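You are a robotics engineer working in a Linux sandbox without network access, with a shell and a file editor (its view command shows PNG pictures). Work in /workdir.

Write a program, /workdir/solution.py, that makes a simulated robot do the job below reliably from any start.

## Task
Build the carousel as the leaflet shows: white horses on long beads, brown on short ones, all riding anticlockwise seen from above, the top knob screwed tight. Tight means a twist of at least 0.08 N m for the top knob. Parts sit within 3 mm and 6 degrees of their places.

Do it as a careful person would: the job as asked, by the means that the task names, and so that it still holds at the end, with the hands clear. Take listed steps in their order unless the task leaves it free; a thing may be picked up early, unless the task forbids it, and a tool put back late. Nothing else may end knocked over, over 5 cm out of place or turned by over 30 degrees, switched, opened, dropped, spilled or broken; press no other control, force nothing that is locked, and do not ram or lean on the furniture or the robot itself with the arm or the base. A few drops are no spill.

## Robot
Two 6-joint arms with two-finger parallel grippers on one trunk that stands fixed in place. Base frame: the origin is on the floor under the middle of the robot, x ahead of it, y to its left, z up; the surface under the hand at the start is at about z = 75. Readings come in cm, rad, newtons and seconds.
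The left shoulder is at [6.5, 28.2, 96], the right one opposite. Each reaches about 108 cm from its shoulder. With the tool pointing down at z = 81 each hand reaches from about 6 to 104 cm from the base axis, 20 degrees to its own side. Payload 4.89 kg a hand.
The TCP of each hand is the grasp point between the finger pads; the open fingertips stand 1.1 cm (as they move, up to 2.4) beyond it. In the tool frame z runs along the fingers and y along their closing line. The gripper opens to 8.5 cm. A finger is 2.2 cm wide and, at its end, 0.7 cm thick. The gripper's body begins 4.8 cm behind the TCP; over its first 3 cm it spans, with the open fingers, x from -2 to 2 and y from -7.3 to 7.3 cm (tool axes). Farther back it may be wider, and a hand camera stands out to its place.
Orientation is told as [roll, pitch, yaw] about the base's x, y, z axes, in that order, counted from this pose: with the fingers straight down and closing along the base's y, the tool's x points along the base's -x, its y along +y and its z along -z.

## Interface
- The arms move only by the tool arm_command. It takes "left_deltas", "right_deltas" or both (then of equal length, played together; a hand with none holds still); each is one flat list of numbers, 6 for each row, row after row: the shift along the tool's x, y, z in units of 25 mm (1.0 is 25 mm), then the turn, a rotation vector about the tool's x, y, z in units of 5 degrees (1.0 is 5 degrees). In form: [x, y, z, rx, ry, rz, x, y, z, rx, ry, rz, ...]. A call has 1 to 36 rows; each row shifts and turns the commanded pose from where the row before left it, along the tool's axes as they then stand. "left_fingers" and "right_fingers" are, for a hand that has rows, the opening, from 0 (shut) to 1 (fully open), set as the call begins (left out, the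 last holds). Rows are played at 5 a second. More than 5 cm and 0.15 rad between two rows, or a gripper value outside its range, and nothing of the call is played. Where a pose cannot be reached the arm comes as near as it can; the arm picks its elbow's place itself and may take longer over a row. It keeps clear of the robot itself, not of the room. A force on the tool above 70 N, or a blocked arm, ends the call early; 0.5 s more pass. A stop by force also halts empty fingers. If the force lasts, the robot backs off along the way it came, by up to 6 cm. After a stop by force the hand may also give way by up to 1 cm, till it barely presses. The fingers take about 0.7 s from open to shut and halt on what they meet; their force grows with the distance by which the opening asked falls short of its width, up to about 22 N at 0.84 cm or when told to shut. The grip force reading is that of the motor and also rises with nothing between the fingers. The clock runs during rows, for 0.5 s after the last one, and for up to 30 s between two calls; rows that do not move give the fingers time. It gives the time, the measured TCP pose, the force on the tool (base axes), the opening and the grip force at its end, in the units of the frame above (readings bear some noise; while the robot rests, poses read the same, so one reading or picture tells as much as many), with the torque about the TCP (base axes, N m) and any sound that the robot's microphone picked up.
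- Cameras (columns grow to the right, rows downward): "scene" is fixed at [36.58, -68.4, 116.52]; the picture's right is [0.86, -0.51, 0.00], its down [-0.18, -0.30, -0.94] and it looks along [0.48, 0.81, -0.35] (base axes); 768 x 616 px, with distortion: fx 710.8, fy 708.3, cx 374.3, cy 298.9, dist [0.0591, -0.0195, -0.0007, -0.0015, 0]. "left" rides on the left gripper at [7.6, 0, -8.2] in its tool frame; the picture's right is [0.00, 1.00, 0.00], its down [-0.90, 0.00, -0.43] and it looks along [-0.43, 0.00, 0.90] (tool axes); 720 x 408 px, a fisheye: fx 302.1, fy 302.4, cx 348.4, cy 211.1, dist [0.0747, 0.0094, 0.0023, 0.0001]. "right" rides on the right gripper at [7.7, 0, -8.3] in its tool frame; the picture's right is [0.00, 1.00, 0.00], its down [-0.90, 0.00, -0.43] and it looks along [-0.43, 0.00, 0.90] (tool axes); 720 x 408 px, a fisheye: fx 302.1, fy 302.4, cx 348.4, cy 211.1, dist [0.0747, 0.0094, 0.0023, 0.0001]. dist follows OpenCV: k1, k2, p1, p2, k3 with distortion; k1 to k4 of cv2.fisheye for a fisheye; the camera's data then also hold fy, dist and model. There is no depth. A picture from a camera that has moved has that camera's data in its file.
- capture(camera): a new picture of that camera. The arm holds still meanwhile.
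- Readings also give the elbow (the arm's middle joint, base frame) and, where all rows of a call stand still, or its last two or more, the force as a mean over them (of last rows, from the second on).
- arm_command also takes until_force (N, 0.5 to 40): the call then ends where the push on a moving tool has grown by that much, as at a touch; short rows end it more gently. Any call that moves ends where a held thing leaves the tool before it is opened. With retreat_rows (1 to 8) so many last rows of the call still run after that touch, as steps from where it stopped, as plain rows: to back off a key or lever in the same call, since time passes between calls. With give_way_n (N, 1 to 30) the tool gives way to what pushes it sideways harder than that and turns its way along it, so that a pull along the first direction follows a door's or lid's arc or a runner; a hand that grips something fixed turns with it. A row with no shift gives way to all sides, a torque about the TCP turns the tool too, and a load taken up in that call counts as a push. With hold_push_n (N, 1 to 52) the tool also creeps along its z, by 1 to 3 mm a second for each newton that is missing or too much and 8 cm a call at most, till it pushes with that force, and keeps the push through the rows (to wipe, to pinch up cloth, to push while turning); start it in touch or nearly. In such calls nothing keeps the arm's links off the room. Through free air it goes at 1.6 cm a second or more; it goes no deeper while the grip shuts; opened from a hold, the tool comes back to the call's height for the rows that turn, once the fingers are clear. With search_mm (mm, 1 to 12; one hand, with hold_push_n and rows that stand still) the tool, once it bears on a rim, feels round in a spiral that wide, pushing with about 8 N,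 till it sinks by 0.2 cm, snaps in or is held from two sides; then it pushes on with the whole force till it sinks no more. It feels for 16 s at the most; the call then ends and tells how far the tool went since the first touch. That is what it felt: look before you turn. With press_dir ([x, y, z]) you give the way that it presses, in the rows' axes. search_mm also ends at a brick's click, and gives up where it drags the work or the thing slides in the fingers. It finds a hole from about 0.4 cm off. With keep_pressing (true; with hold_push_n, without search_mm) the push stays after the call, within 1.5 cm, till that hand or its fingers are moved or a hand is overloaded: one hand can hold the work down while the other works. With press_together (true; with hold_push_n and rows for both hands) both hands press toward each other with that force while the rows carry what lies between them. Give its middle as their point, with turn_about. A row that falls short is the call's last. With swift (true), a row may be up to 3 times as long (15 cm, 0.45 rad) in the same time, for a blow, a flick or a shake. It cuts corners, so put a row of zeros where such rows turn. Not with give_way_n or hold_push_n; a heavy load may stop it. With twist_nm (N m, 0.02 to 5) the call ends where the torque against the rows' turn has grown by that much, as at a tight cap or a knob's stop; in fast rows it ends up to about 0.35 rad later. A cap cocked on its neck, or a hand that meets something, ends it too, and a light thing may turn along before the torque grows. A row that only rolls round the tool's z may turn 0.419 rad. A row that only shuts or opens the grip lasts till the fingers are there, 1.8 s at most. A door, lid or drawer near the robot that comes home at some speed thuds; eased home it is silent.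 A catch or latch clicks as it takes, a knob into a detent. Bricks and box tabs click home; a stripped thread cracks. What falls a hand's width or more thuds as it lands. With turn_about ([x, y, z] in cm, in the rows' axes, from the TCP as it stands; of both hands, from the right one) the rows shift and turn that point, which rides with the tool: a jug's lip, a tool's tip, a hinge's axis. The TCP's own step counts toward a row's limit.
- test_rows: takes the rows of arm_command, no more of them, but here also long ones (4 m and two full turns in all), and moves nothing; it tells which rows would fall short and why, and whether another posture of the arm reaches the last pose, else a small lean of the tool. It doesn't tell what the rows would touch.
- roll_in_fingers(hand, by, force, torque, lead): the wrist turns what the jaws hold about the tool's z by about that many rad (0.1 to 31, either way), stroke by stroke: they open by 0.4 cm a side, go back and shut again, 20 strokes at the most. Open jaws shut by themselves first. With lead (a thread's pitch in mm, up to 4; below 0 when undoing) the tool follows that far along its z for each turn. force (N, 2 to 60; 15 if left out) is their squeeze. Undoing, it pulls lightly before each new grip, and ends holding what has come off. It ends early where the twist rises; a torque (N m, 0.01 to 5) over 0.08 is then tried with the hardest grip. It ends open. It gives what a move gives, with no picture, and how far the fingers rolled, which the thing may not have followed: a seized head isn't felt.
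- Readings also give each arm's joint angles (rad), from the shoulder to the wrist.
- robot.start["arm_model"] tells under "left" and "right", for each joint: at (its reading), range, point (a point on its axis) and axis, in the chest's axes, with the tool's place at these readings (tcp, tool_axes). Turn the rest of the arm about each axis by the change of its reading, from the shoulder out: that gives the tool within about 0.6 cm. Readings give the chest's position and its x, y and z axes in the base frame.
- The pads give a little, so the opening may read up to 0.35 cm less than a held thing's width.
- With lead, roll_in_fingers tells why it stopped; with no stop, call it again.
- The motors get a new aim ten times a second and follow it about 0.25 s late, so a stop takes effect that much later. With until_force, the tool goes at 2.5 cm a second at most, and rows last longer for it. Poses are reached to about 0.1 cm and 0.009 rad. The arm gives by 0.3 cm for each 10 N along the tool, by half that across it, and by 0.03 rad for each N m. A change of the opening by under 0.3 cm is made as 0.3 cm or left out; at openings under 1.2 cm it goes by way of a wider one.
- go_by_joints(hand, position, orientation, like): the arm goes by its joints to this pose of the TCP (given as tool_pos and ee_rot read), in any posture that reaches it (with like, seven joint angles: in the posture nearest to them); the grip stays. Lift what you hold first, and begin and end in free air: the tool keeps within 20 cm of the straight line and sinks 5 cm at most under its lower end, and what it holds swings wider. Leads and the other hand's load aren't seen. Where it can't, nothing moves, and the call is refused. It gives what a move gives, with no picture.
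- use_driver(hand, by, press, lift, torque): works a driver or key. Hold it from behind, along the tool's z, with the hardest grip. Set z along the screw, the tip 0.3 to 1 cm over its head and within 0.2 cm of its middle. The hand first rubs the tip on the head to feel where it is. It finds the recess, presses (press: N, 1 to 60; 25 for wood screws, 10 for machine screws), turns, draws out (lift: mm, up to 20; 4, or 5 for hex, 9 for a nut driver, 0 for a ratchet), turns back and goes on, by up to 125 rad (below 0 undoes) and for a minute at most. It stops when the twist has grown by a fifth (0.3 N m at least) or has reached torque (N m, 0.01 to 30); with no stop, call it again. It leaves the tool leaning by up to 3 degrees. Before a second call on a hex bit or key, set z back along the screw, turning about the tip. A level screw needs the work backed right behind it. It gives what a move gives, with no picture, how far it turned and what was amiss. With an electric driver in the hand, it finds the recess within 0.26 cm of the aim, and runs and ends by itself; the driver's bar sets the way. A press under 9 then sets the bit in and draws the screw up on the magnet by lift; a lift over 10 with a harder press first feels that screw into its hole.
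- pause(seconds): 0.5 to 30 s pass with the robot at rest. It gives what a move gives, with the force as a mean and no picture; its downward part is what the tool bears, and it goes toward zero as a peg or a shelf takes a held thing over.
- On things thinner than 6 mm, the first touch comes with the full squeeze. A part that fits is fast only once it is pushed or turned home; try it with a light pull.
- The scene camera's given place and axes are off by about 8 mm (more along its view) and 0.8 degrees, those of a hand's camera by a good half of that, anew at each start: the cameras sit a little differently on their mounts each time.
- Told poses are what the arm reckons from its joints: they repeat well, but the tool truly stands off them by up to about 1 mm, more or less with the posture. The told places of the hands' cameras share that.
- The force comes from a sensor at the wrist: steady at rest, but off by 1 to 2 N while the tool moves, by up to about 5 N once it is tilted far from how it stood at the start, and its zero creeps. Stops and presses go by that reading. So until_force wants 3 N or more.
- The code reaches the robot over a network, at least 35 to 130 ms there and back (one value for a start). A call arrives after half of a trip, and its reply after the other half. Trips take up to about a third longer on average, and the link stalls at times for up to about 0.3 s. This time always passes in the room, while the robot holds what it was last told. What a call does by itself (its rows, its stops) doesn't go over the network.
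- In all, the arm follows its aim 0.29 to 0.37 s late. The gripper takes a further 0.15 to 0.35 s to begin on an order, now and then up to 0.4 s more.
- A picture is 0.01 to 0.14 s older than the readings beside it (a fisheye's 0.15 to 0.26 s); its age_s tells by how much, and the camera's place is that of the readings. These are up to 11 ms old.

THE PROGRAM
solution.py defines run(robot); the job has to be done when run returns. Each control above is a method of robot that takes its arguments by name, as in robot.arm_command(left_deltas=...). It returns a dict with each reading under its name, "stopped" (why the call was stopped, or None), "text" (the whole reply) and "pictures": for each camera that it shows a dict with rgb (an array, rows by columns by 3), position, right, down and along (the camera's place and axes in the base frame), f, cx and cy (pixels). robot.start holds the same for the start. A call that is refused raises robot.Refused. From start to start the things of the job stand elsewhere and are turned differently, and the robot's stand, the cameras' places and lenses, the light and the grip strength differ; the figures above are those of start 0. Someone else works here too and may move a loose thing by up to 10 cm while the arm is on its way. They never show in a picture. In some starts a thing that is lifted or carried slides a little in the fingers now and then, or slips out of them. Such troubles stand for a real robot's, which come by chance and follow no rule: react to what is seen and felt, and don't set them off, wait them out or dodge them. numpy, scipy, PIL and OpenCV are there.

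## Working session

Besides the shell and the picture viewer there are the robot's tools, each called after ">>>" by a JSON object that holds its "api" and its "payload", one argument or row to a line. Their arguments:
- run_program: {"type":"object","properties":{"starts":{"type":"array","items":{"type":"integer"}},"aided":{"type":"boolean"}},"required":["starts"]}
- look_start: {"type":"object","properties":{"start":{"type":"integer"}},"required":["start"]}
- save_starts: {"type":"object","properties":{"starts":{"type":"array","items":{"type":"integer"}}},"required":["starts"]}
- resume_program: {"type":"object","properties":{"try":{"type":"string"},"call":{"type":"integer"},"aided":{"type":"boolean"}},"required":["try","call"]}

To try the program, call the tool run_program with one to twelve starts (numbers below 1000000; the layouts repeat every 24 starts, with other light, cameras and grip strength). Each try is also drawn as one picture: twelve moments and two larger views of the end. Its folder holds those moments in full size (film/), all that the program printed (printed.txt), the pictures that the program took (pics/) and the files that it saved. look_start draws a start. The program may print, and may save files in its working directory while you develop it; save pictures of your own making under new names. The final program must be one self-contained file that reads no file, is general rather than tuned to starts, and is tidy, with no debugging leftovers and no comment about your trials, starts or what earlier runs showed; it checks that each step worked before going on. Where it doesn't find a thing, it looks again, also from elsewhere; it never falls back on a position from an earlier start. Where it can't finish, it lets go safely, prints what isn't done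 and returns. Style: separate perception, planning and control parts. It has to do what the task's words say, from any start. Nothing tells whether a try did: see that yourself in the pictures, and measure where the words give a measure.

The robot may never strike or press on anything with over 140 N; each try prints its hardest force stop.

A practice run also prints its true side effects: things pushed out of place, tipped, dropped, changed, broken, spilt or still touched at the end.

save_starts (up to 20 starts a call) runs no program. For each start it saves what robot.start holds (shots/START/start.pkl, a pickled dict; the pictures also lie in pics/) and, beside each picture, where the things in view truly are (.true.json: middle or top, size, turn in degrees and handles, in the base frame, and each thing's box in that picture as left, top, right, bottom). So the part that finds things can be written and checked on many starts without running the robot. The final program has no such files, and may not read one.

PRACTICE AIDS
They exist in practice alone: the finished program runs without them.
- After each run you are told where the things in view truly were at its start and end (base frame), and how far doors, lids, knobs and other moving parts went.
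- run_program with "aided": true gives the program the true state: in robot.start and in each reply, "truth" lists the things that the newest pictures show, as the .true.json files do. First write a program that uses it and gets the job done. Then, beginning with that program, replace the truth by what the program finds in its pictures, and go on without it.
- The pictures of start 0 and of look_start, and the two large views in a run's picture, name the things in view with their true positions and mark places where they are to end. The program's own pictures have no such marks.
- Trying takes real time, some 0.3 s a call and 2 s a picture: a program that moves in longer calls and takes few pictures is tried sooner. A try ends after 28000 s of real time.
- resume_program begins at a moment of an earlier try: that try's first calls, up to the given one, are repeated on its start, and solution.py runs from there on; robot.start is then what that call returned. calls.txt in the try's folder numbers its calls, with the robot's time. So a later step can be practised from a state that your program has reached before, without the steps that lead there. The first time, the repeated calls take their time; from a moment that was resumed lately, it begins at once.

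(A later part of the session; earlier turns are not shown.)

```bash
cd /workdir; ls runs/003_start0 runs/003_start0/*/; head -c 3000 runs/003_start0/printed.txt; head -40 runs/003_start0/calls.txt | cut -c1-200
```

```text
runs/003_start0:
a0.pkl
b0.pkl
c0.pkl
calls.txt
d0.pkl
film
film.png
h0.pkl
k0.pkl
leaf0.pkl
leaf1.pkl
leaf2.pkl
leaf3.pkl
leaf4.pkl
leaf5.pkl
p0.pkl
pics
printed.txt
solution.py

runs/003_start0/film/:
00_0s.png
01_5s.png
02_5s.png
03_10s.png
04_16s.png
05_16s.png
06_22s.png
07_22s.png
08_27s.png
09_32s.png
10_32s.png
11_33s.png

runs/003_start0/pics/:
000_left.json
000_left.png
000_right.json
000_right.png
000_scene.json
000_scene.png
002_right.json
002_right.png
007_right.json
007_right.png
009_right.json
009_right.png
011_right.json
011_right.png
013_right.json
013_right.png
016_right.json
016_right.png
018_right.json
018_right.png
021_right.json
021_right.png
025_right.json
025_right.png
027_right.json
027_right.png
030_right.json
030_right.png
035_left.json
035_left.png
039_left.json
039_left.png
/workdir/runs/003_start0 ['.link', 'solution.py', 'printed.txt', 'pics'] True 2
['Refused', 'start']
[ 70  -8 105] right t 1.7 [69.97, -8.01, 105.08] [0.0, 0.002, 0.002] F [0.3, 0.5, 0.4] w 8.51 0.0 stop None pics [] 4.2s
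clock: 1.7
left_tool_pos: [55.65, 30.44, 109.75]
left_ee_rot: [0.0, -0.002, 0.0]
left_force: [0.8, 0.3, 0.2]
left_torque: [-0.04, 0.11, 0.0]
left_grip_width: 8.51
left_finger_force: 0.0
left_joint angles: [-0.038, 0.005, 0.0, 1.682, 1.689, 1.571, -0.038]
left_elbow: [6.31, 41.3, 138.48]
right_tool_pos: [69.97, -8.01, 105.08]
right_ee_rot: [0.0, 0.002, 0.002]
right_force: [0.3, 0.5, 0.4]
right_torque: [-0.07, 0.04, -0.01]
right_grip_width: 8.51
right_finger_force: 0.0
right_joint angles: [0.302, 0.548, 0.0, 1.1, 1.646, 1.571, 0.302]
right_elbow: [26.88, -34.7, 132.31]
right joints allow a turn about the tool's z of: [2.618, -3.316]
chest position: [0.02, -0.01, 96.01]
chest axes: [[1.0, 0.0, 0.0001], [0.0, 1.0, 0.0], [-0.0001, 0.0, 1.0]]
dict_keys(['stopped', 'text', 'clock', 'left_tool_pos', 'left_ee_rot', 'left_force', 'left_torque', 'left_grip_width', 'left_finger_force', 'left_joint angles', 'left_elbow', 'right_tool_pos', 'right_ee_rot', 'right_force', 'right_torque', 'right_grip_width', 'right_finger_force', 'right_joint angles', 'right_elbow', "right joints allow a turn about the tool's z of", 'chest position', 'chest axes', 'truth', 'pictures'])
taken dict_keys(['stopped', 'text', 'taken', 'truth', 'pictures'])
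[ 55  45 110] left t 3.4 [54.99, 45.0, 109.96] [-0.002, -0.002, 0.0] F [1.0, -0.4, -0.6] w 8.51 0.0 stop None pics [] 4.4s
[ 85  -8 108] right t 5.3 [83.5, -8.07, 107.58] [0.0, -0.002, 0.002] F [0.1, -0.7, 0.2] w 8.51 0.0 stop None pics [] 4.8s
[ 97  -4 100] right t 7.6 [96.78, -4.12, 100.03] [0.005, -0.443, -0.005] F [1.6, 0.9, -0.3] w 8.51 0.2 stop None pics [] 7.3s
[100   4  99] right t 8.5 [96.76, -4.12, 100.02] [0.005, -0.443, -0.005] F [1.5, 0.9, -0.4] w 8.51 0.1 stop None pics [] 2.5s
[100  12  99] right t 9.4 [96.72, -3.87, 99.92] [0.005, -0.443, -0.005] F [1.3, 1.3, -0.1] w 8.51 0.1 stop None pics [] 2.0s
[103  10  96] right t 10.3 [96.71, -3.58, 99.76] [0.007, -0.447, -0.005] F [1.3, 1.8, 0.2] w 8.51 0.0 stop None pics [] 1.9s
[103   4  96] right t 11.2 [96.76, -3.49, 99.7] [0.007, -0.448, -0.005] F [1.0, 1.5, -0.3] w 8.51 0.0 stop None pics [] 3.0s
[101  10  88] right t 12.1 [96.79, -2.96, 99.11] [0.009, -0.452, -0.007] F [1.1, 1.3, -0.5] w 8.51 0.1 stop None pics [] 2.8s
[100  10 104] right t 13.0 [96.76, -2.77, 99.17] [0.011, -0.456, -0.007] F [0.8, 1.0, -0.8] w 8.51 0.0 stop None pics [] 1.8s
[ 84   4 104] right t 13.9 [95.18, -2.07, 99.69] [0.012, -0.41, -0.007] F [1.4, 1.4, -0.7] w 8.51 0.0 stop None pics [] 1.9s
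[ 72  -4 100] right t 16.2 [71.98, -4.1, 100.04] [0.002, -0.004, -0.002] F [0.2, 0.2, 0.2] w 8.51 0.0 stop None pics [] 5.2s
[73 -4 86] right t 17.9 [72.95, -4.01, 85.95] [-0.002, 0.004, 0.007] F [0.4, 0.0, 0.5] w 8.51 0.1 stop None pics [] 4.3s
[ 85 -23  88] right t 20.2 [84.99, -23.04, 881 1.7 s arm_command
2 1.7 s capture
3 3.4 s arm_command
4 5.3 s arm_command
5 7.6 s arm_command
6 7.6 s capture
7 8.5 s arm_command
8 8.5 s capture
9 9.4 s arm_command
10 9.4 s capture
11 10.3 s arm_command
12 10.3 s capture
13 11.2 s arm_command
14 11.2 s capture
15 12.1 s arm_command
16 12.1 s capture
17 13.0 s arm_command
18 13.9 s arm_command
19 13.9 s capture
20 16.2 s arm_command
21 17.9 s arm_command
22 17.9 s capture
23 20.2 s arm_command
24 20.2 s capture
25 21.9 s arm_command
26 21.9 s capture
27 24.2 s arm_command
28 27.4 s arm_command
29 29.1 s arm_command
30 29.1 s capture
31 30.4 s arm_command
32 32.5 s arm_command
33 32.5 s capture
```

View /workdir/runs/003_start0/film.png

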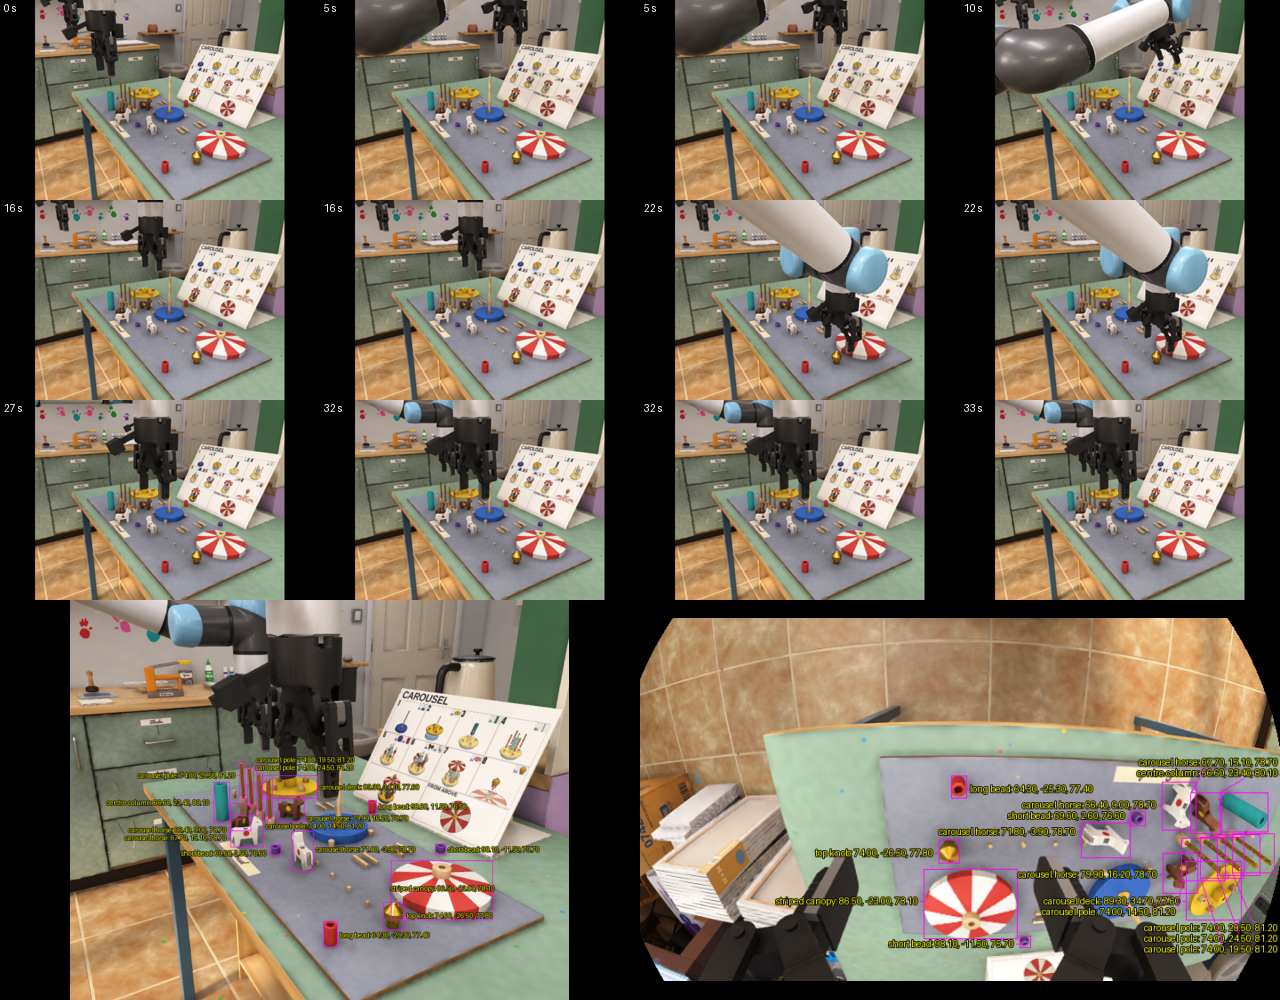

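```bash
cd /workdir; python3 -c "
import cv2,pickle,numpy as np
def L(n): return pickle.load(open(f'runs/003_start0/{n}.pkl','rb'))['rgb'][:,:,::-1]
a=L('leaf5'); cv2.imwrite('v/a.png',cv2.resize(a[::-1,::-1],None,fx=2.6,fy=2.6,interpolation=cv2.INTER_CUBIC))
ims=[L(n) for n in ['b0','h0','c0','k0','d0','p0']]
cv2.imwrite('v/b.png',cv2.resize(np.vstack([np.hstack(ims[i:i+2]) for i in (0,2,4)]),None,fx=1.35,fy=1.35,interpolation=cv2.INTER_CUBIC))
"
```

```text
(no output)
```

View /workdir/v/a.png

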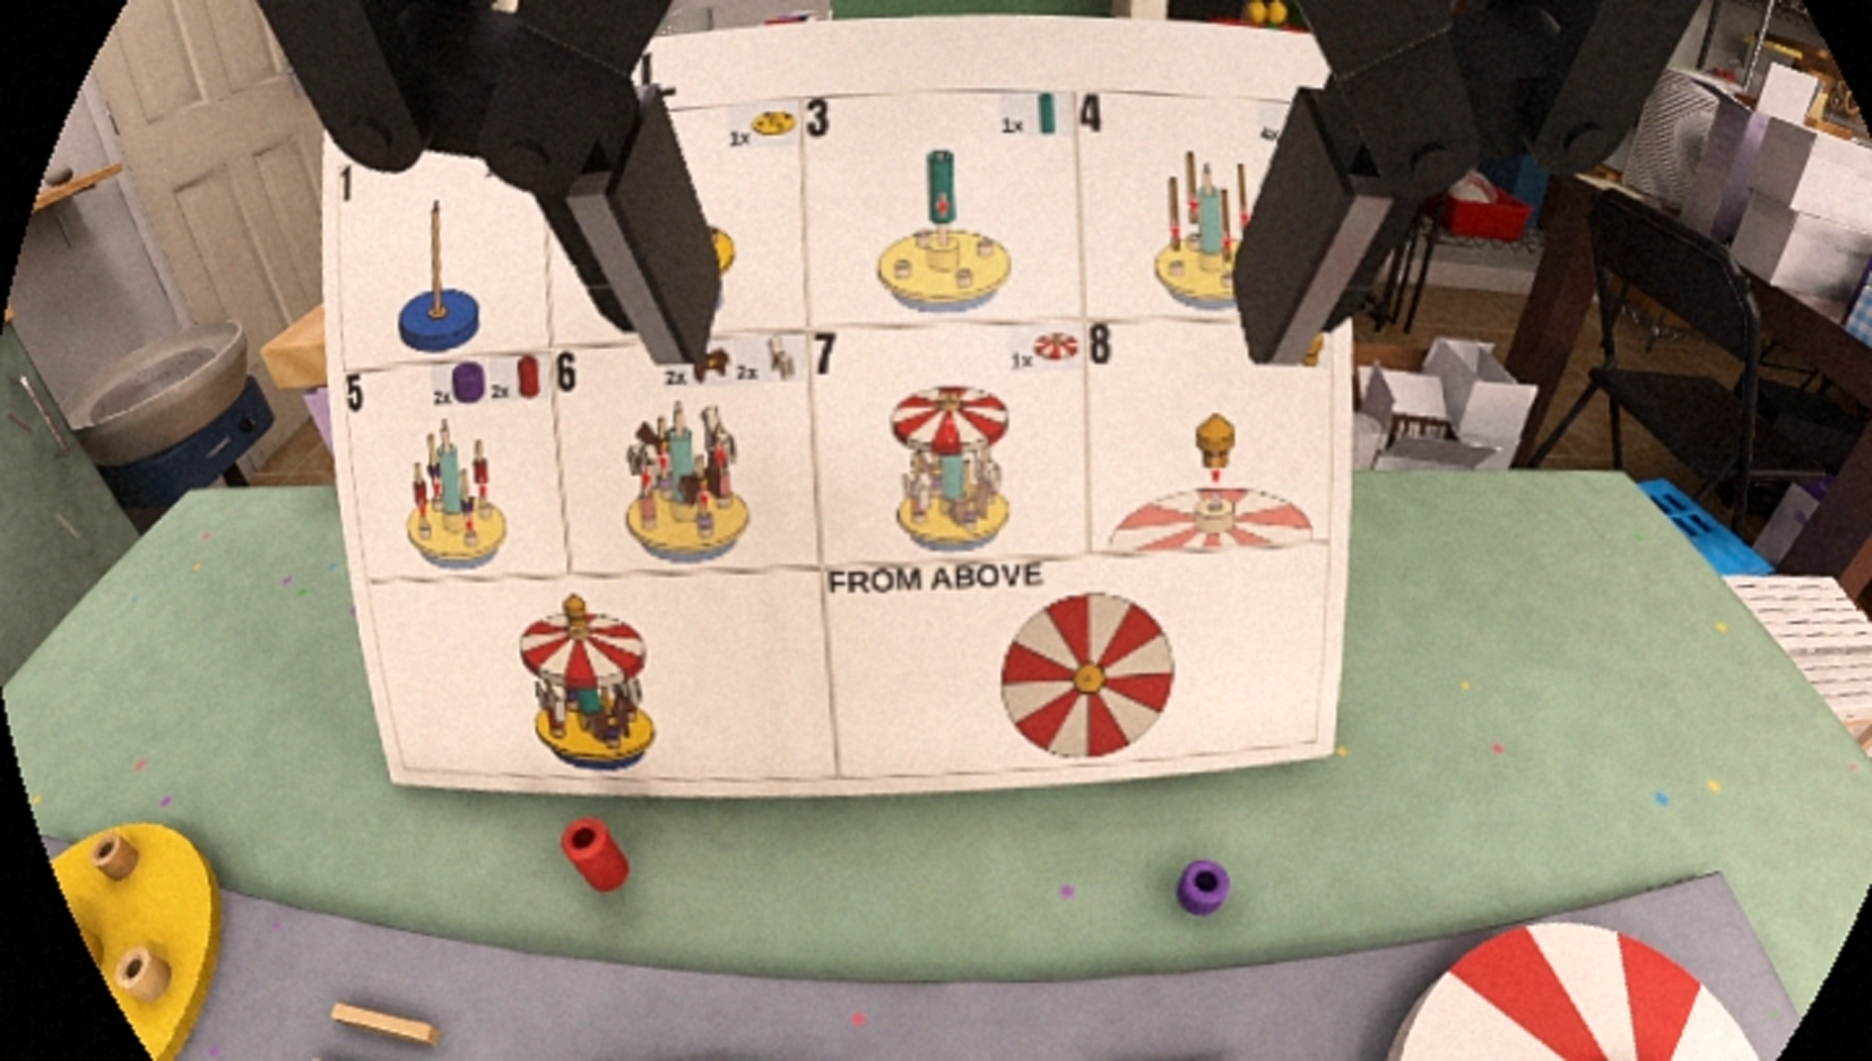

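View /workdir/v/b.png

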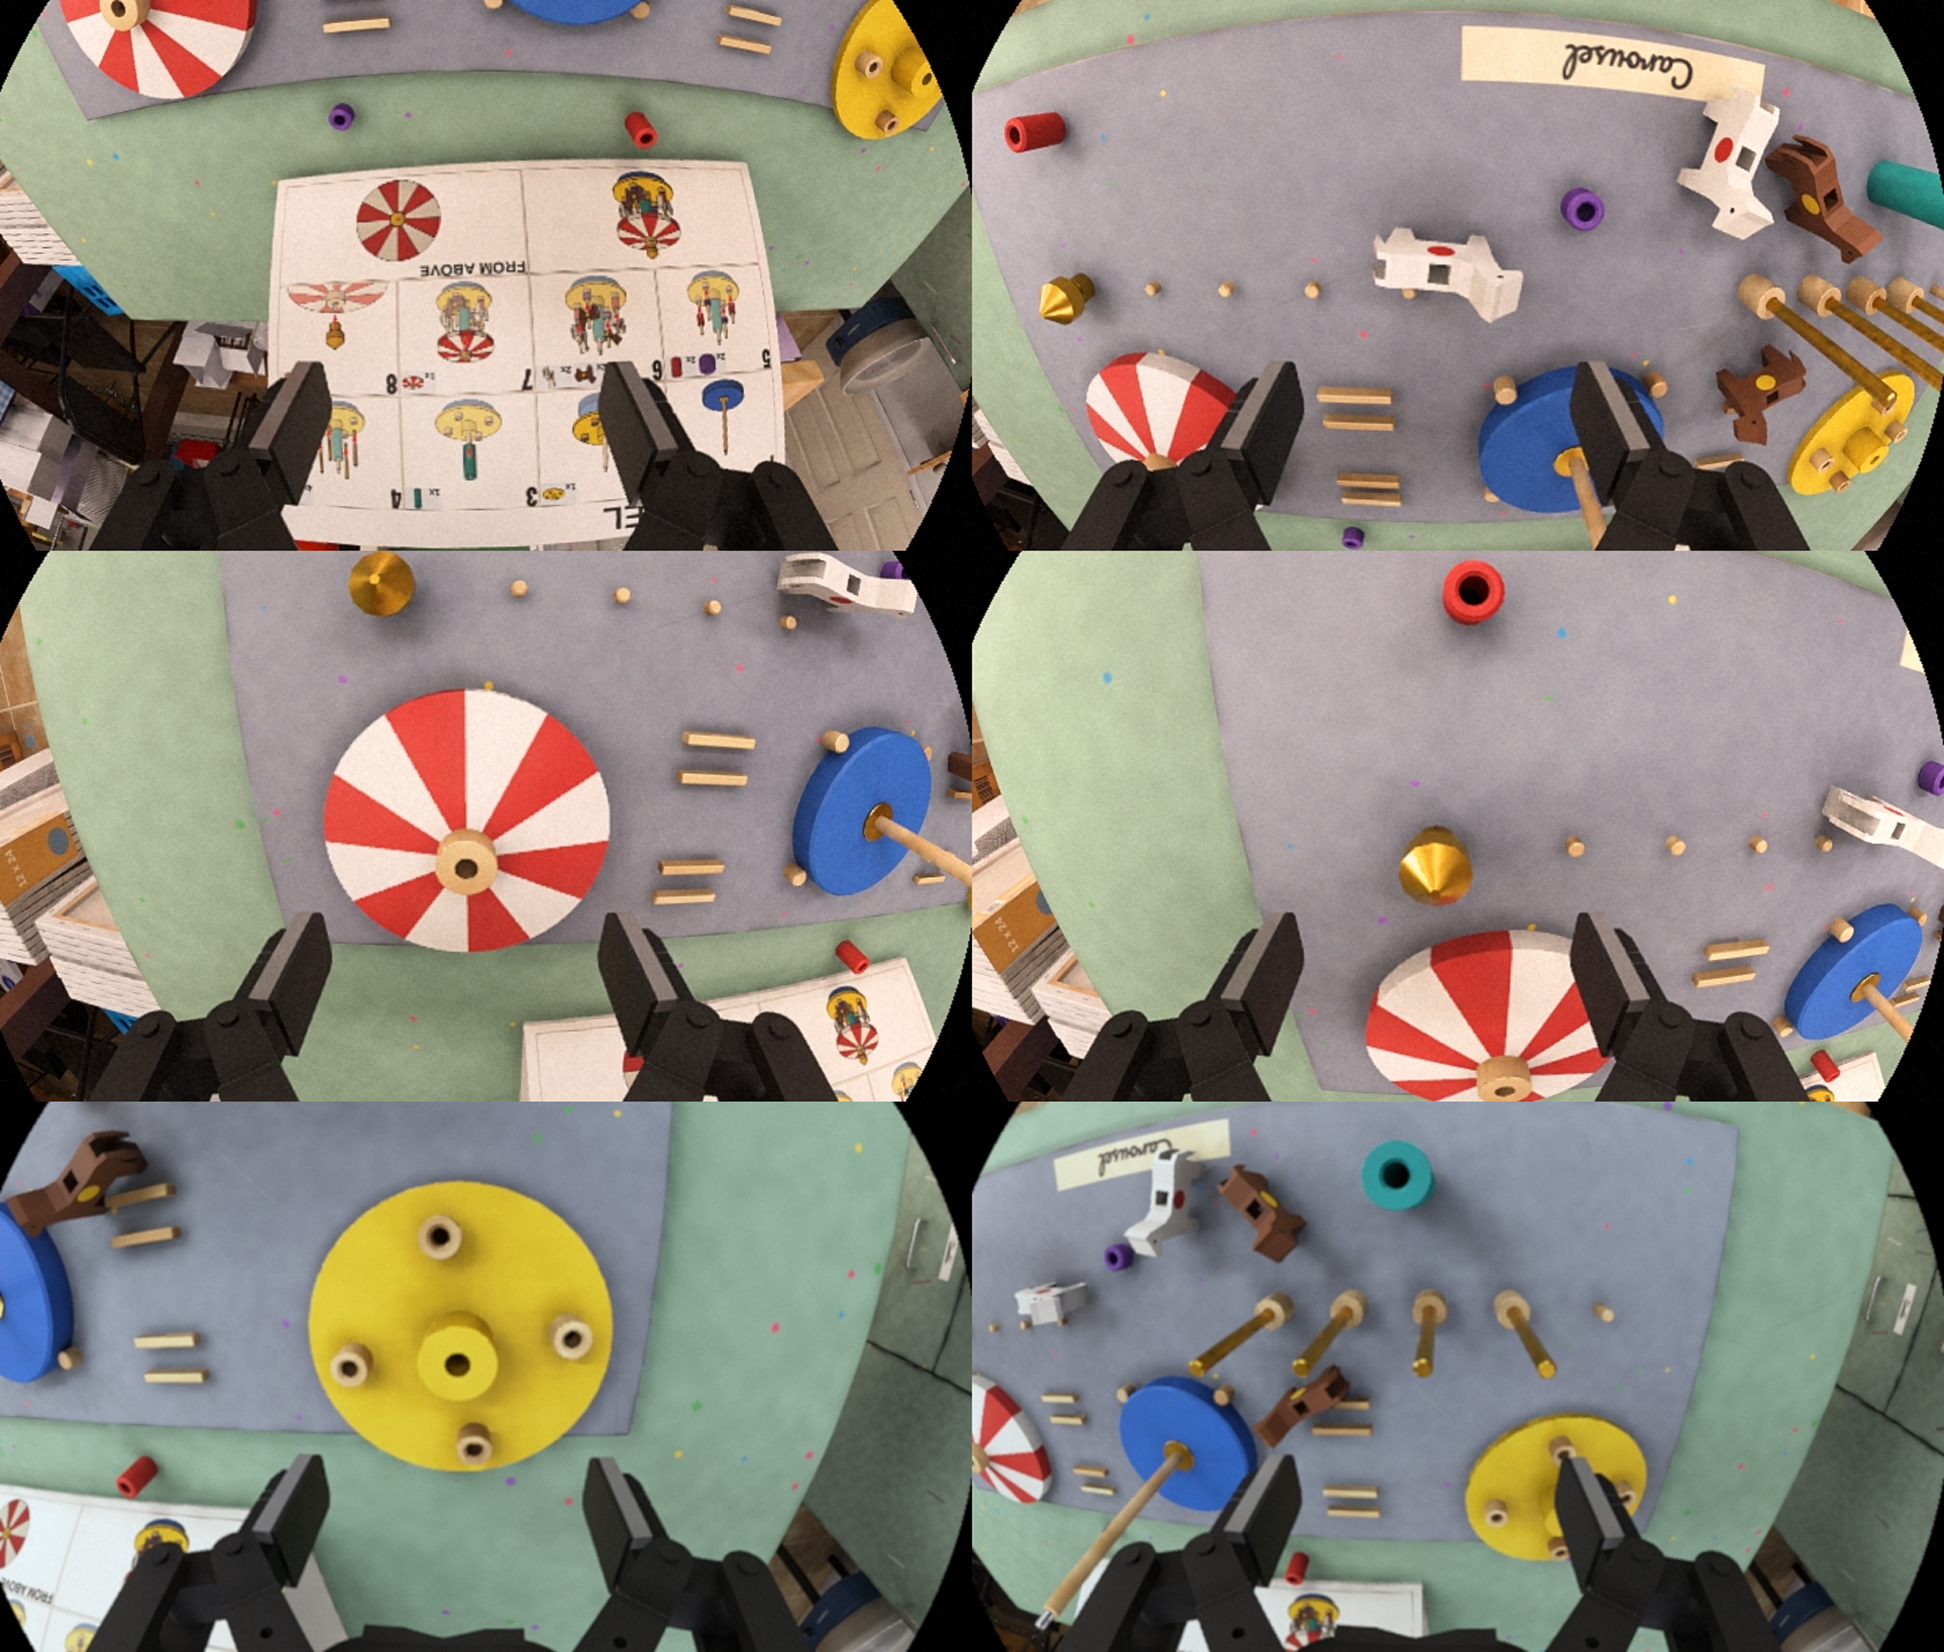

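```bash
cd /workdir; cat > dev/k0.py <<'E'
import pickle,numpy as np
from scipy.spatial.transform import Rotation as Rot
np.set_printoptions(precision=3,suppress=True,linewidth=150)
for i in [0,1,5,10,22]:
  d=pickle.load(open(f'shots/{i}/start.pkl','rb'))
  for h in('left','right'):
    m=d['arm_model'][h]; P=np.array(m['point']);A=np.array(m['axis']);q=np.array(m['at']);t=np.array(m['tcp']);T=np.array(m['tool_axes'])
    n=A[1]; u=np.cross(n,[0,0,1]); 
    f=lambda p:np.array([(p-P[0])@u,(p-P[0])@n,p[2]])
    a=f(P[3])-f(P[1]); b=f(P[4])-f(P[3])
    print(i,h,P[0],'head',np.arctan2(u[1],u[0])-q[0]*A[0][2],'a2 %.3f a3 %.3f'%(np.hypot(a[0],a[2]),np.hypot(b[0],b[2])),'n',np.array([f(p)[1] for p in P]),'d5 %.3f d6 %.3f'%((P[6]-P[5])@A[5],(t-P[5])@T[2]),'ang',np.arctan2(a[0],a[2])-q[1],np.arctan2(b[0],b[2])-q[1]-q[3], 'tcp',t+d['chest position']-d[h+'_tool_pos'])
for i in range(24):
  d=pickle.load(open(f'shots/{i}/start.pkl','rb'))
  for h in('left','right'):
    p=d['pictures'][h]; R=Rot.from_euler('xyz',d[h+'_ee_rot']).as_matrix()@np.diag([-1,1,-1])
    if i<6: print(i,h,R.T@(p['position']-d[h+'_tool_pos']),R.T@p['along'],p['f'],p['fy'],p['cx'],p['cy'],p['dist'],p['rgb'].shape)
  print(d['left_ee_rot'],d['right_ee_rot'],d['chest axes'][0],end=' ')
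E
python3 dev/k0.py; python3 -c "
import cv2,numpy as np
ims=[cv2.resize(cv2.imread(f'/workdir/shots/{i}/pics/000_{c}.png'),(400,227),interpolation=cv2.INTER_AREA) for i in range(15) for c in ('left','right')]
cv2.imwrite('/workdir/v/a.png',np.vstack([np.hstack(ims[r*5:r*5+5]) for r in range(6)]))"
```

```text
0 left [ 6. 42.  0.] head 0.0001084527635712429 a2 42.501 a3 39.196 n [  0.    -13.8   -13.8    -0.699  -0.701 -13.4   -13.409] d5 10.008 d6 24.209 ang 0.00012787279917769907 9.664893990413148e-05 tcp [0.02 0.01 0.  ]
0 right [  6. -42.   0.] head 2.1964940125462906e-05 a2 42.499 a3 39.201 n [ 0.    13.797 13.797  0.695  0.7   13.398 13.397] d5 -10.003 d6 24.207 ang 2.8164846926470588e-05 -7.635968355979017e-05 tcp [0.02 0.01 0.02]
1 left [ 6. 42.  0.] head 8.336092001751116e-06 a2 42.497 a3 39.204 n [  0.    -13.796 -13.796  -0.701  -0.7   -13.4   -13.407] d5 10.008 d6 24.213 ang -3.240408387802929e-05 -0.00018419358356225324 tcp [-0.02  0.03 -0.01]
1 right [  6. -42.   0.] head -2.6202496940741504e-05 a2 42.502 a3 39.207 n [ 0.    13.798 13.798  0.702  0.702 13.396 13.411] d5 -10.001 d6 24.208 ang -0.00025969200387612745 -0.0001244608920214496 tcp [0.   0.03 0.01]
5 left [ 6. 42.  0.] head 1.7869229624351002e-05 a2 42.499 a3 39.202 n [  0.    -13.796 -13.796  -0.7    -0.698 -13.397 -13.405] d5 9.994 d6 24.204 ang -2.931625077845501e-05 8.988772282614299e-05 tcp [0.   0.02 0.  ]
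5 right [  6. -42.   0.] head 3.186718736564176e-05 a2 42.500 a3 39.192 n [ 0.    13.798 13.798  0.703  0.701 13.395 13.416] d5 -9.996 d6 24.201 ang 0.0002269556556539487 -2.0547037810514368e-05 tcp [0.01 0.   0.  ]
10 left [ 6. 42.  0.] head -0.00011747122688229861 a2 42.499 a3 39.197 n [  0.    -13.805 -13.805  -0.702  -0.702 -13.402 -13.398] d5 9.996 d6 24.208 ang -3.198102900664468e-05 -0.00019006354898398747 tcp [ 0.01 -0.02  0.  ]
10 right [  6. -42.   0.] head 1.341699508478067e-05 a2 42.499 a3 39.205 n [ 0.    13.795 13.795  0.704  0.704 13.399 13.414] d5 -10.000 d6 24.203 ang 6.486995088601788e-06 2.582645331750122e-05 tcp [-0.01  0.    0.  ]
22 left [ 6. 42.  0.] head -2.4806731175858188e-05 a2 42.496 a3 39.198 n [  0.    -13.797 -13.797  -0.703  -0.701 -13.4   -13.392] d5 10.003 d6 24.207 ang 0.00010507574924246976 -7.844701167414314e-05 tcp [ 0.01  0.   -0.01]
22 right [  6. -42.   0.] head 3.057396701013071e-05 a2 42.501 a3 39.200 n [ 0.    13.803 13.803  0.704  0.698 13.399 13.395] d5 -10.007 d6 24.207 ang -7.489248814118721e-05 5.461220639069175e-05 tcp [ 0.03 -0.02 -0.01]
0 left [ 7.554  0.    -8.165] [-0.428  0.     0.904] 302.1 302.4 348.4 211.1 [0.075 0.009 0.002 0.   ] (408, 720, 3)
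0 right [ 7.72  -0.015 -8.39 ] [-0.429 -0.001  0.903] 302.1 302.4 348.4 211.1 [0.075 0.009 0.002 0.   ] (408, 720, 3)
[0.0, -0.002, 0.0] [0.0, 0.0, 0.002] [1.0, 0.0, 0.0] 1 left [ 7.78 -0.01 -8.26] [-0.43   0.001  0.903] 302.1 302.4 348.4 211.1 [0.075 0.009 0.002 0.   ] (408, 720, 3)
1 right [ 7.67   0.057 -8.37 ] [-0.431 -0.     0.903] 302.1 302.4 348.4 211.1 [0.075 0.009 0.002 0.   ] (408, 720, 3)
[0.0, 0.0, 0.0] [0.002, 0.0, 0.0] [1.0, -0.0002, 0.0] 2 left [ 7.79   0.068 -8.24 ] [-0.43   0.001  0.903] 302.1 302.4 348.4 211.1 [0.075 0.009 0.002 0.   ] (408, 720, 3)
2 right [ 7.64   0.062 -8.37 ] [-0.43   0.     0.903] 302.1 302.4 348.4 211.1 [0.075 0.009 0.002 0.   ] (408, 720, 3)
[-0.002, 0.0, -0.002] [0.0, 0.0, -0.001] [1.0, -0.0002, 0.0] 3 left [ 7.58  0.01 -8.24] [-0.429  0.     0.903] 302.1 302.4 348.4 211.1 [0.075 0.009 0.002 0.   ] (408, 720, 3)
3 right [ 7.68  -0.085 -8.39 ] [-0.43   0.001  0.903] 302.1 302.4 348.4 211.1 [0.075 0.009 0.002 0.   ] (408, 720, 3)
[0.0, 0.0, 0.0] [0.0, 0.0, -0.002] [1.0, -0.0002, 0.0] 4 left [ 7.78  0.09 -8.27] [-0.43  -0.     0.903] 302.1 302.4 348.4 211.1 [0.075 0.009 0.002 0.   ] (408, 720, 3)
4 right [ 7.62  0.02 -8.38] [-0.429  0.     0.903] 302.1 302.4 348.4 211.1 [0.075 0.009 0.002 0.   ] (408, 720, 3)
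[0.0, 0.0, 0.0] [0.0, 0.0, 0.0] [1.0, -0.0002, 0.0] 5 left [ 7.81  0.   -8.24] [-0.43  -0.001  0.903] 302.1 302.4 348.4 211.1 [0.075 0.009 0.002 0.   ] (408, 720, 3)
5 right [ 7.673  0.067 -8.365] [-0.429 -0.     0.903] 302.1 302.4 348.4 211.1 [0.075 0.009 0.002 0.   ] (408, 720, 3)
[0.0, 0.0, 0.0] [0.002, -0.002, 0.0] [1.0, -0.0002, 0.0] [0.0, 0.0, 0.0] [0.0, 0.0, 0.0] [1.0, -0.0002, 0.0] [0.0, 0.0, 0.0] [0.0, 0.0, 0.0] [1.0, -0.0002, 0.0] [0.002, 0.0, -0.003] [0.0, 0.0, 0.0] [1.0, -0.0002, 0.0] [0.0, -0.002, 0.0] [0.0, 0.0, 0.0] [1.0, -0.0002, 0.0] [0.0, 0.0, 0.0] [0.0, 0.0, -0.002] [1.0, -0.0002, 0.0] [0.0, 0.0, 0.0] [-0.002, -0.002, 0.0] [1.0, -0.0002, 0.0] [0.0, 0.0, -0.002] [0.0, 0.0, 0.0] [1.0, -0.0002, 0.0] [0.004, 0.0, -0.002] [0.0, 0.003, 0.0] [1.0, -0.0002, 0.0] [0.0, 0.0, 0.0] [0.002, 0.004, -0.002] [1.0, -0.0002, 0.0] [0.0, 0.0, 0.0] [0.002, -0.003, -0.002] [1.0, -0.0002, 0.0] [0.0, 0.0, -0.002] [0.0, 0.0, 0.0] [1.0, -0.0002, 0.0] [0.002, 0.0, 0.0] [0.0, 0.0, 0.0] [1.0, -0.0002, 0.0] [0.002, 0.0, 0.0] [0.002, 0.002, 0.0] [1.0, -0.0002, 0.0] [-0.002, 0.0, 0.0] [0.0, 0.0, 0.0] [1.0, -0.0002, 0.0] [-0.002, 0.002, 0.001] [0.0, 0.0, 0.0] [1.0, -0.0002, 0.0] [0.0, 0.0, 0.0] [0.002, 0.0, 0.0] [1.0, -0.0002, 0.0] [0.0, -0.002, -0.002] [0.0, 0.0, -0.002] [1.0, -0.0002, 0.0] [0.0, 0.0, 0.0] [0.0, 0.0, 0.0] [1.0, -0.0002, 0.0] 
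```

View /workdir/v/a.png

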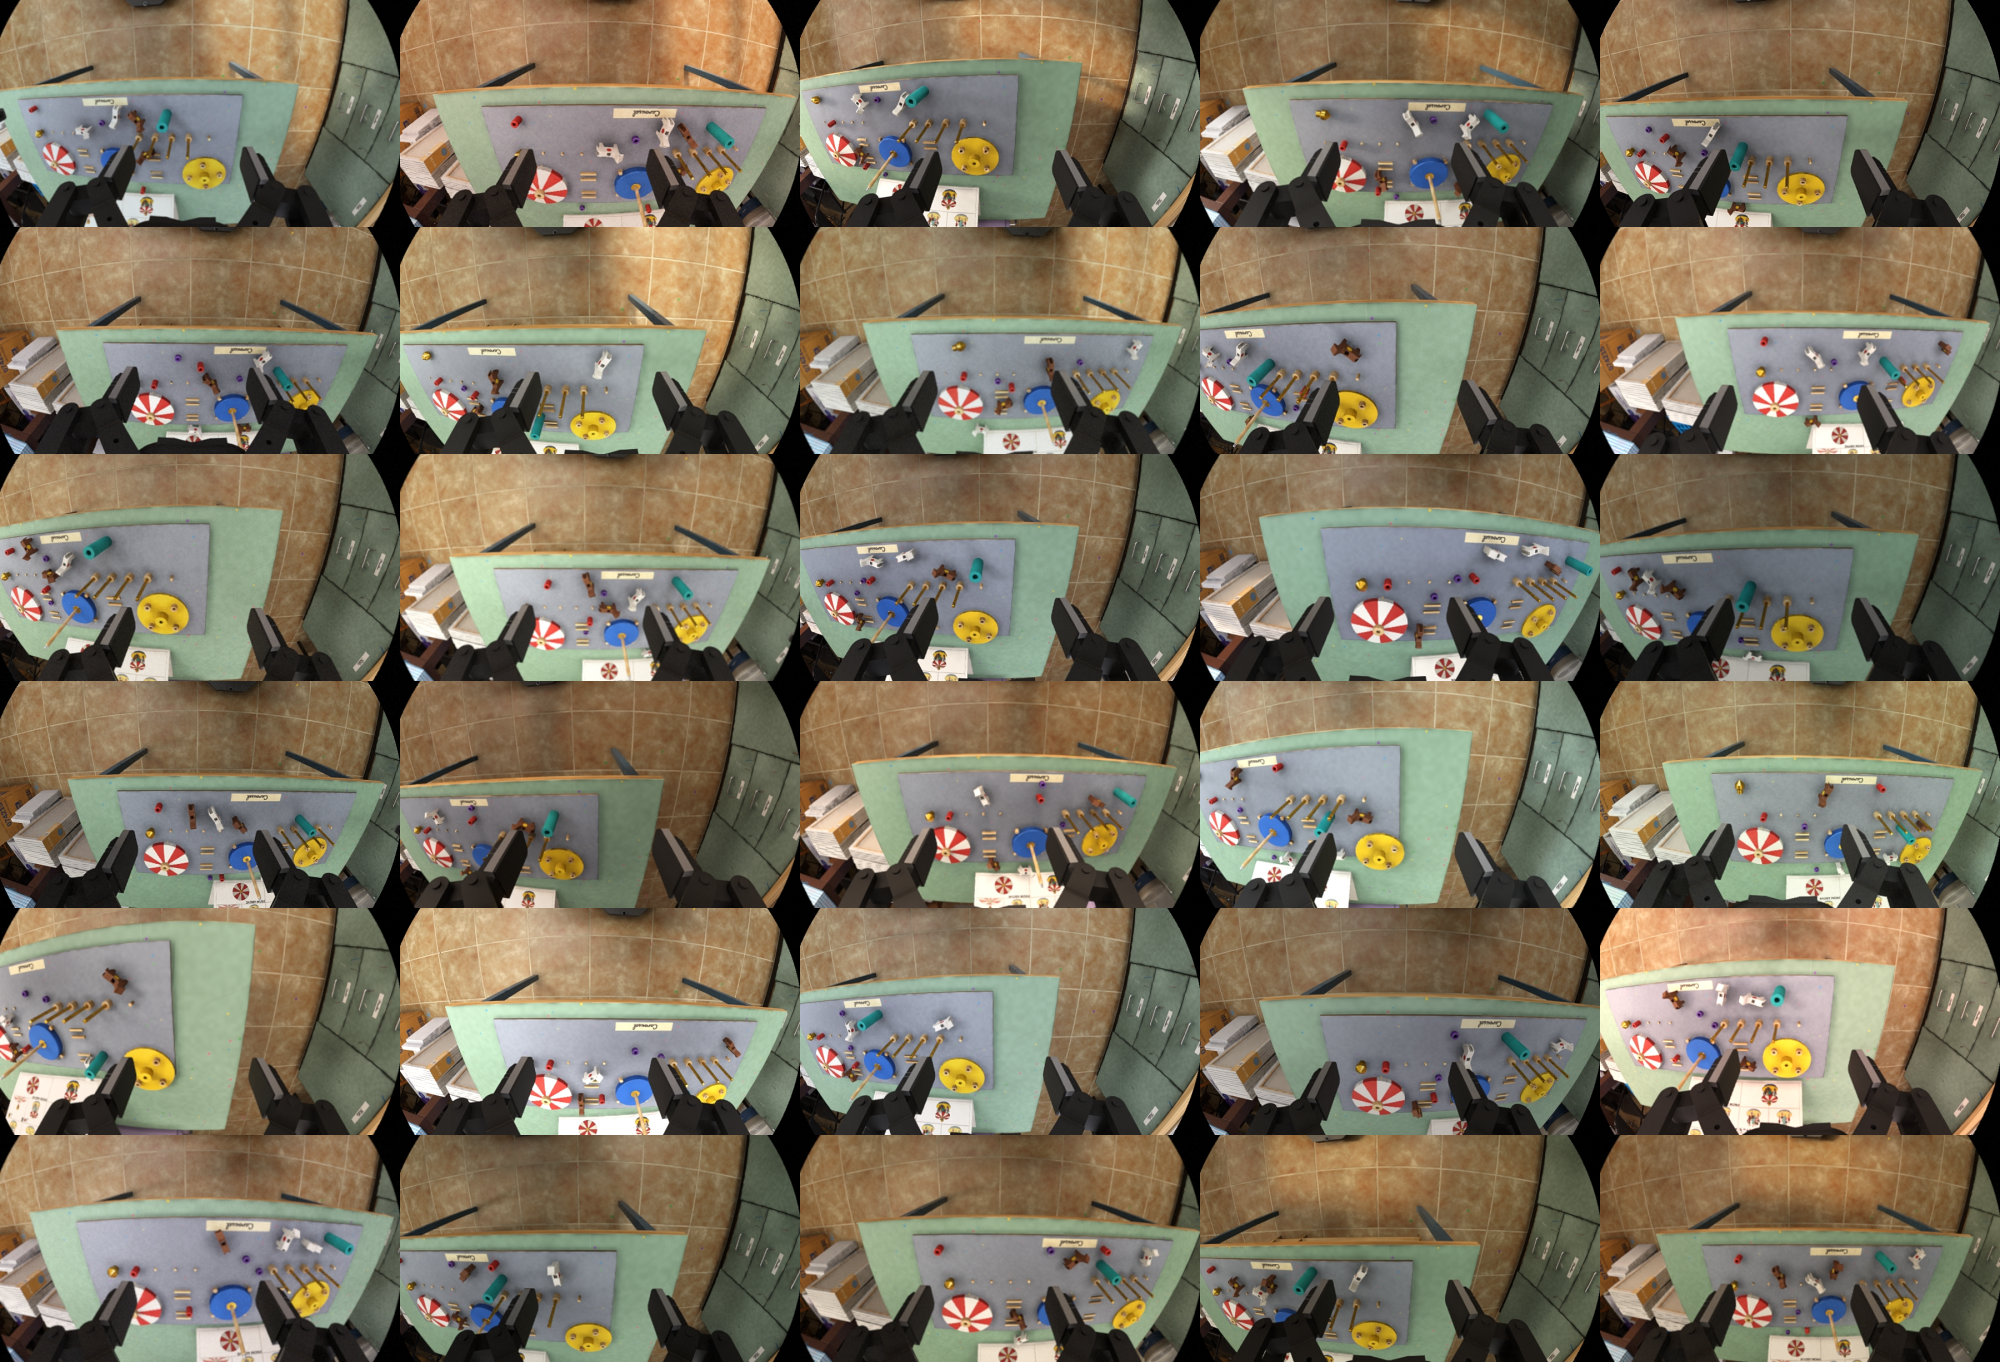

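```bash
cd /workdir; cat > dev/xlib.py <<'E'
import numpy as np, time, os, pickle
from scipy.spatial.transform import Rotation as Rot
np.set_printoptions(precision=3,suppress=True,linewidth=170)
R0=np.diag([-1.,1,-1])
def Rof(rpy): return Rot.from_euler('xyz',rpy).as_matrix()@R0
def ori(az=0,tilt=0,roll=0):
    """tool leaning by tilt towards azimuth az; roll 0: camera under, 180: camera on top"""
    return Rot.from_euler('ZYZ',[az,-tilt,roll],degrees=True).as_matrix()@R0
def ik(h,p,R):
    s=1 if h=='left' else -1
    C=np.array(p,float)-24.2*R[:,2]-[6,42*s,96]
    hd=np.arctan2(C[1],C[0])+s*np.arcsin(13.4/np.hypot(C[0],C[1]))
    u=np.array([np.cos(hd),np.sin(hd),0]);n=np.array([-u[1],u[0],0]);z=R[:,2]
    dl=np.arcsin(s*z@n); ph=np.arctan2(-z@u,-z[2])
    r=C@u-10*np.cos(ph); hh=C[2]+10*np.sin(ph); D=np.hypot(r,hh)
    c=(D*D-42.5**2-39.2**2)/(2*42.5*39.2)
    q3=np.arccos(np.clip(c,-1,1)); q2=np.arctan2(r,hh)-np.arctan2(39.2*np.sin(q3),42.5+39.2*np.cos(q3))
    e=np.cos(ph)*u-np.array([0,0,np.sin(ph)]); x0=-e; y0=np.cross(z,x0)
    q6=-s*np.arctan2(R[:,0]@y0,R[:,0]@x0)
    return np.array([-s*hd,q2,q3,q2+q3-ph,dl+np.pi/2,q6]),81.7-D
class X:
    def __init__(s,robot):
        s.r=robot; s.last=robot.start; s.n=0; s.dt=0; s.t0=time.time()
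    def pose(s,h): return np.array(s.last[h+'_tool_pos']),Rof(s.last[h+'_ee_rot'])
    def rows(s,h,p,R,step=4.5,turn=0.14,start=None):
        p0,Ra=start or s.pose(h); R=Ra if R is None else R
        rv=Rot.from_matrix(Ra.T@R).as_rotvec(); d=np.array(p,float)-p0
        n=max(1,int(np.ceil(max(np.linalg.norm(d)/step,np.linalg.norm(rv)/turn))))
        out=[]
        for i in range(n):
            Ri=Ra@Rot.from_rotvec(rv*i/n).as_matrix()
            out.append(np.r_[Ri.T@d/n/2.5,np.degrees(rv/n)/5])
        return out
    def cmd(s,h,rows,fingers=None,**k):
        for i in range(0,len(rows),36):
            a={h+'_deltas':[float(v) for r in rows[i:i+36] for v in r]}
            if fingers is not None: a[h+'_fingers']=fingers
            t=time.time()
            s.last=s.r.arm_command(**a,**k)
            s.dt=time.time()-t
            if s.last['stopped']: break
        return s.last
    def both(s,a,b,**k):
        ra=s.rows('left',*a); rb=s.rows('right',*b); n=max(len(ra),len(rb))
        f=lambda r:[float(v) for x in r+[np.zeros(6)]*(n-len(r)) for v in x]
        t=time.time(); s.last=s.r.arm_command(left_deltas=f(ra),right_deltas=f(rb),**k); s.dt=time.time()-t
        s.show('left',str(a[0])); s.show('right',str(b[0]))
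    def show(s,h,tag=''):
        L=s.last
        print(tag,h[0],'t',L['clock'],L[h+'_tool_pos'],L[h+'_ee_rot'],'F',L[h+'_force'],L[h+'_torque'],'w',L[h+'_grip_width'],L[h+'_finger_force'],L['stopped'],'%.1fs'%s.dt)
    def move(s,h,p,R=None,fingers=None,step=4.5,**k):
        if R is not None:
            q,m=ik(h,p,R)
            if m<0.1 or abs(q[5])>3.05: print('!! reach',q,m)
        s.cmd(h,s.rows(h,p,R,step),fingers,**k); s.show(h,str(np.round(p,2)))
        return s.last
    def grip(s,h,w):
        s.cmd(h,[np.zeros(6)],w/8.5); s.show(h,'grip %.2f'%w)
    def snap(s,cam,name):
        t=time.time()
        r=s.r.capture(camera=cam); p=r['pictures'][cam]
        d={k:v for k,v in p.items()}
        d['cam']=cam
        d['tool']={h:(s.last[h+'_tool_pos'],s.last[h+'_ee_rot'],s.last[h+'_grip_width'],s.last[h+'_joint angles']) for h in('left','right')}
        d['truth']=r.get('truth'); d['dt']=time.time()-t
        pickle.dump(d,open(name+'.pkl','wb'))
        return r
E
cat > dev/e2.py <<'E'
def run(robot):
    x=X(robot); print('begin',time.strftime('%X'))
    V=[([68,22,106],-10,0,0),([84,24,102],-15,22,0),([88,14,104],-20,28,25),([80,26,102],0,10,-50),([74,24,100],0,0,-100),([70,22,104],0,0,-160),([82,20,102],-20,30,-140)]
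    for i,(p,az,t,r) in enumerate(V):
        pr=[p[0],-p[1],p[2]]
        x.both((p,ori(az,t,r)),(pr,ori(-az,t,-r)))
        print(ik('left',*x.pose('left')),x.last['left_joint angles'])
        x.snap('left',f'L{i}'); x.snap('right',f'R{i}')
    for k in range(3):
        x.cmd('left',[np.zeros(6)]); x.show('left','zero')
    for k in range(4):
        x.cmd('left',[np.array([0,0.02,0,0,0,0])]); x.show('left','small')
    print('end',time.strftime('%X'))
E
cat dev/xlib.py dev/e2.py > solution.py; python3 -c "
exec(open('dev/xlib.py').read())
V=[([68,22,106],-10,0,0),([84,24,102],-15,22,0),([88,14,104],-20,28,25),([80,26,102],0,10,-50),([74,24,100],0,0,-100),([70,22,104],0,0,-160),([82,20,102],-20,30,-140)]
for p,az,t,r in V: print(ik('left',p,ori(az,t,r)),ik('right',[p[0],-p[1],p[2]],ori(-az,t,-r)))
print(ik('right',[69.97, -8.01, 105.08],Rof([0.0, 0.002, 0.002])))
"
```

```text
(array([ 0.105,  0.36 ,  1.354,  1.714,  1.571, -0.07 ]), np.float64(17.98955512878004)) (array([ 0.105,  0.36 ,  1.354,  1.714,  1.571, -0.07 ]), np.float64(17.98955512878004))
(array([ 0.032,  0.566,  1.291,  2.232,  1.486, -0.213]), np.float64(16.407403227670287)) (array([ 0.032,  0.566,  1.291,  2.232,  1.486, -0.213]), np.float64(16.407403227670287))
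(array([0.147, 0.685, 1.096, 2.261, 1.476, 0.257]), np.float64(11.943416619115695)) (array([0.147, 0.685, 1.096, 2.261, 1.476, 0.257]), np.float64(11.943416619115695))
(array([ 0.037,  0.548,  1.232,  1.955,  1.577, -0.836]), np.float64(14.998622780783464)) (array([ 0.037,  0.548,  1.232,  1.955,  1.577, -0.836]), np.float64(14.998622780783464))
(array([ 0.067,  0.513,  1.285,  1.798,  1.571, -1.678]), np.float64(16.25840649823428)) (array([ 0.067,  0.513,  1.285,  1.798,  1.571, -1.678]), np.float64(16.25840649823428))
(array([ 0.102,  0.414,  1.329,  1.743,  1.571, -2.691]), np.float64(17.362704359196798)) (array([ 0.102,  0.414,  1.329,  1.743,  1.571, -2.691]), np.float64(17.362704359196798))
(array([ 0.068,  0.51 ,  1.454,  2.47 ,  1.432, -2.688]), np.float64(20.604821185596947)) (array([ 0.068,  0.51 ,  1.454,  2.47 ,  1.432, -2.688]), np.float64(20.604821185596947))
(array([0.302, 0.548, 1.099, 1.645, 1.57 , 0.3  ]), np.float64(11.998535151569655))
```

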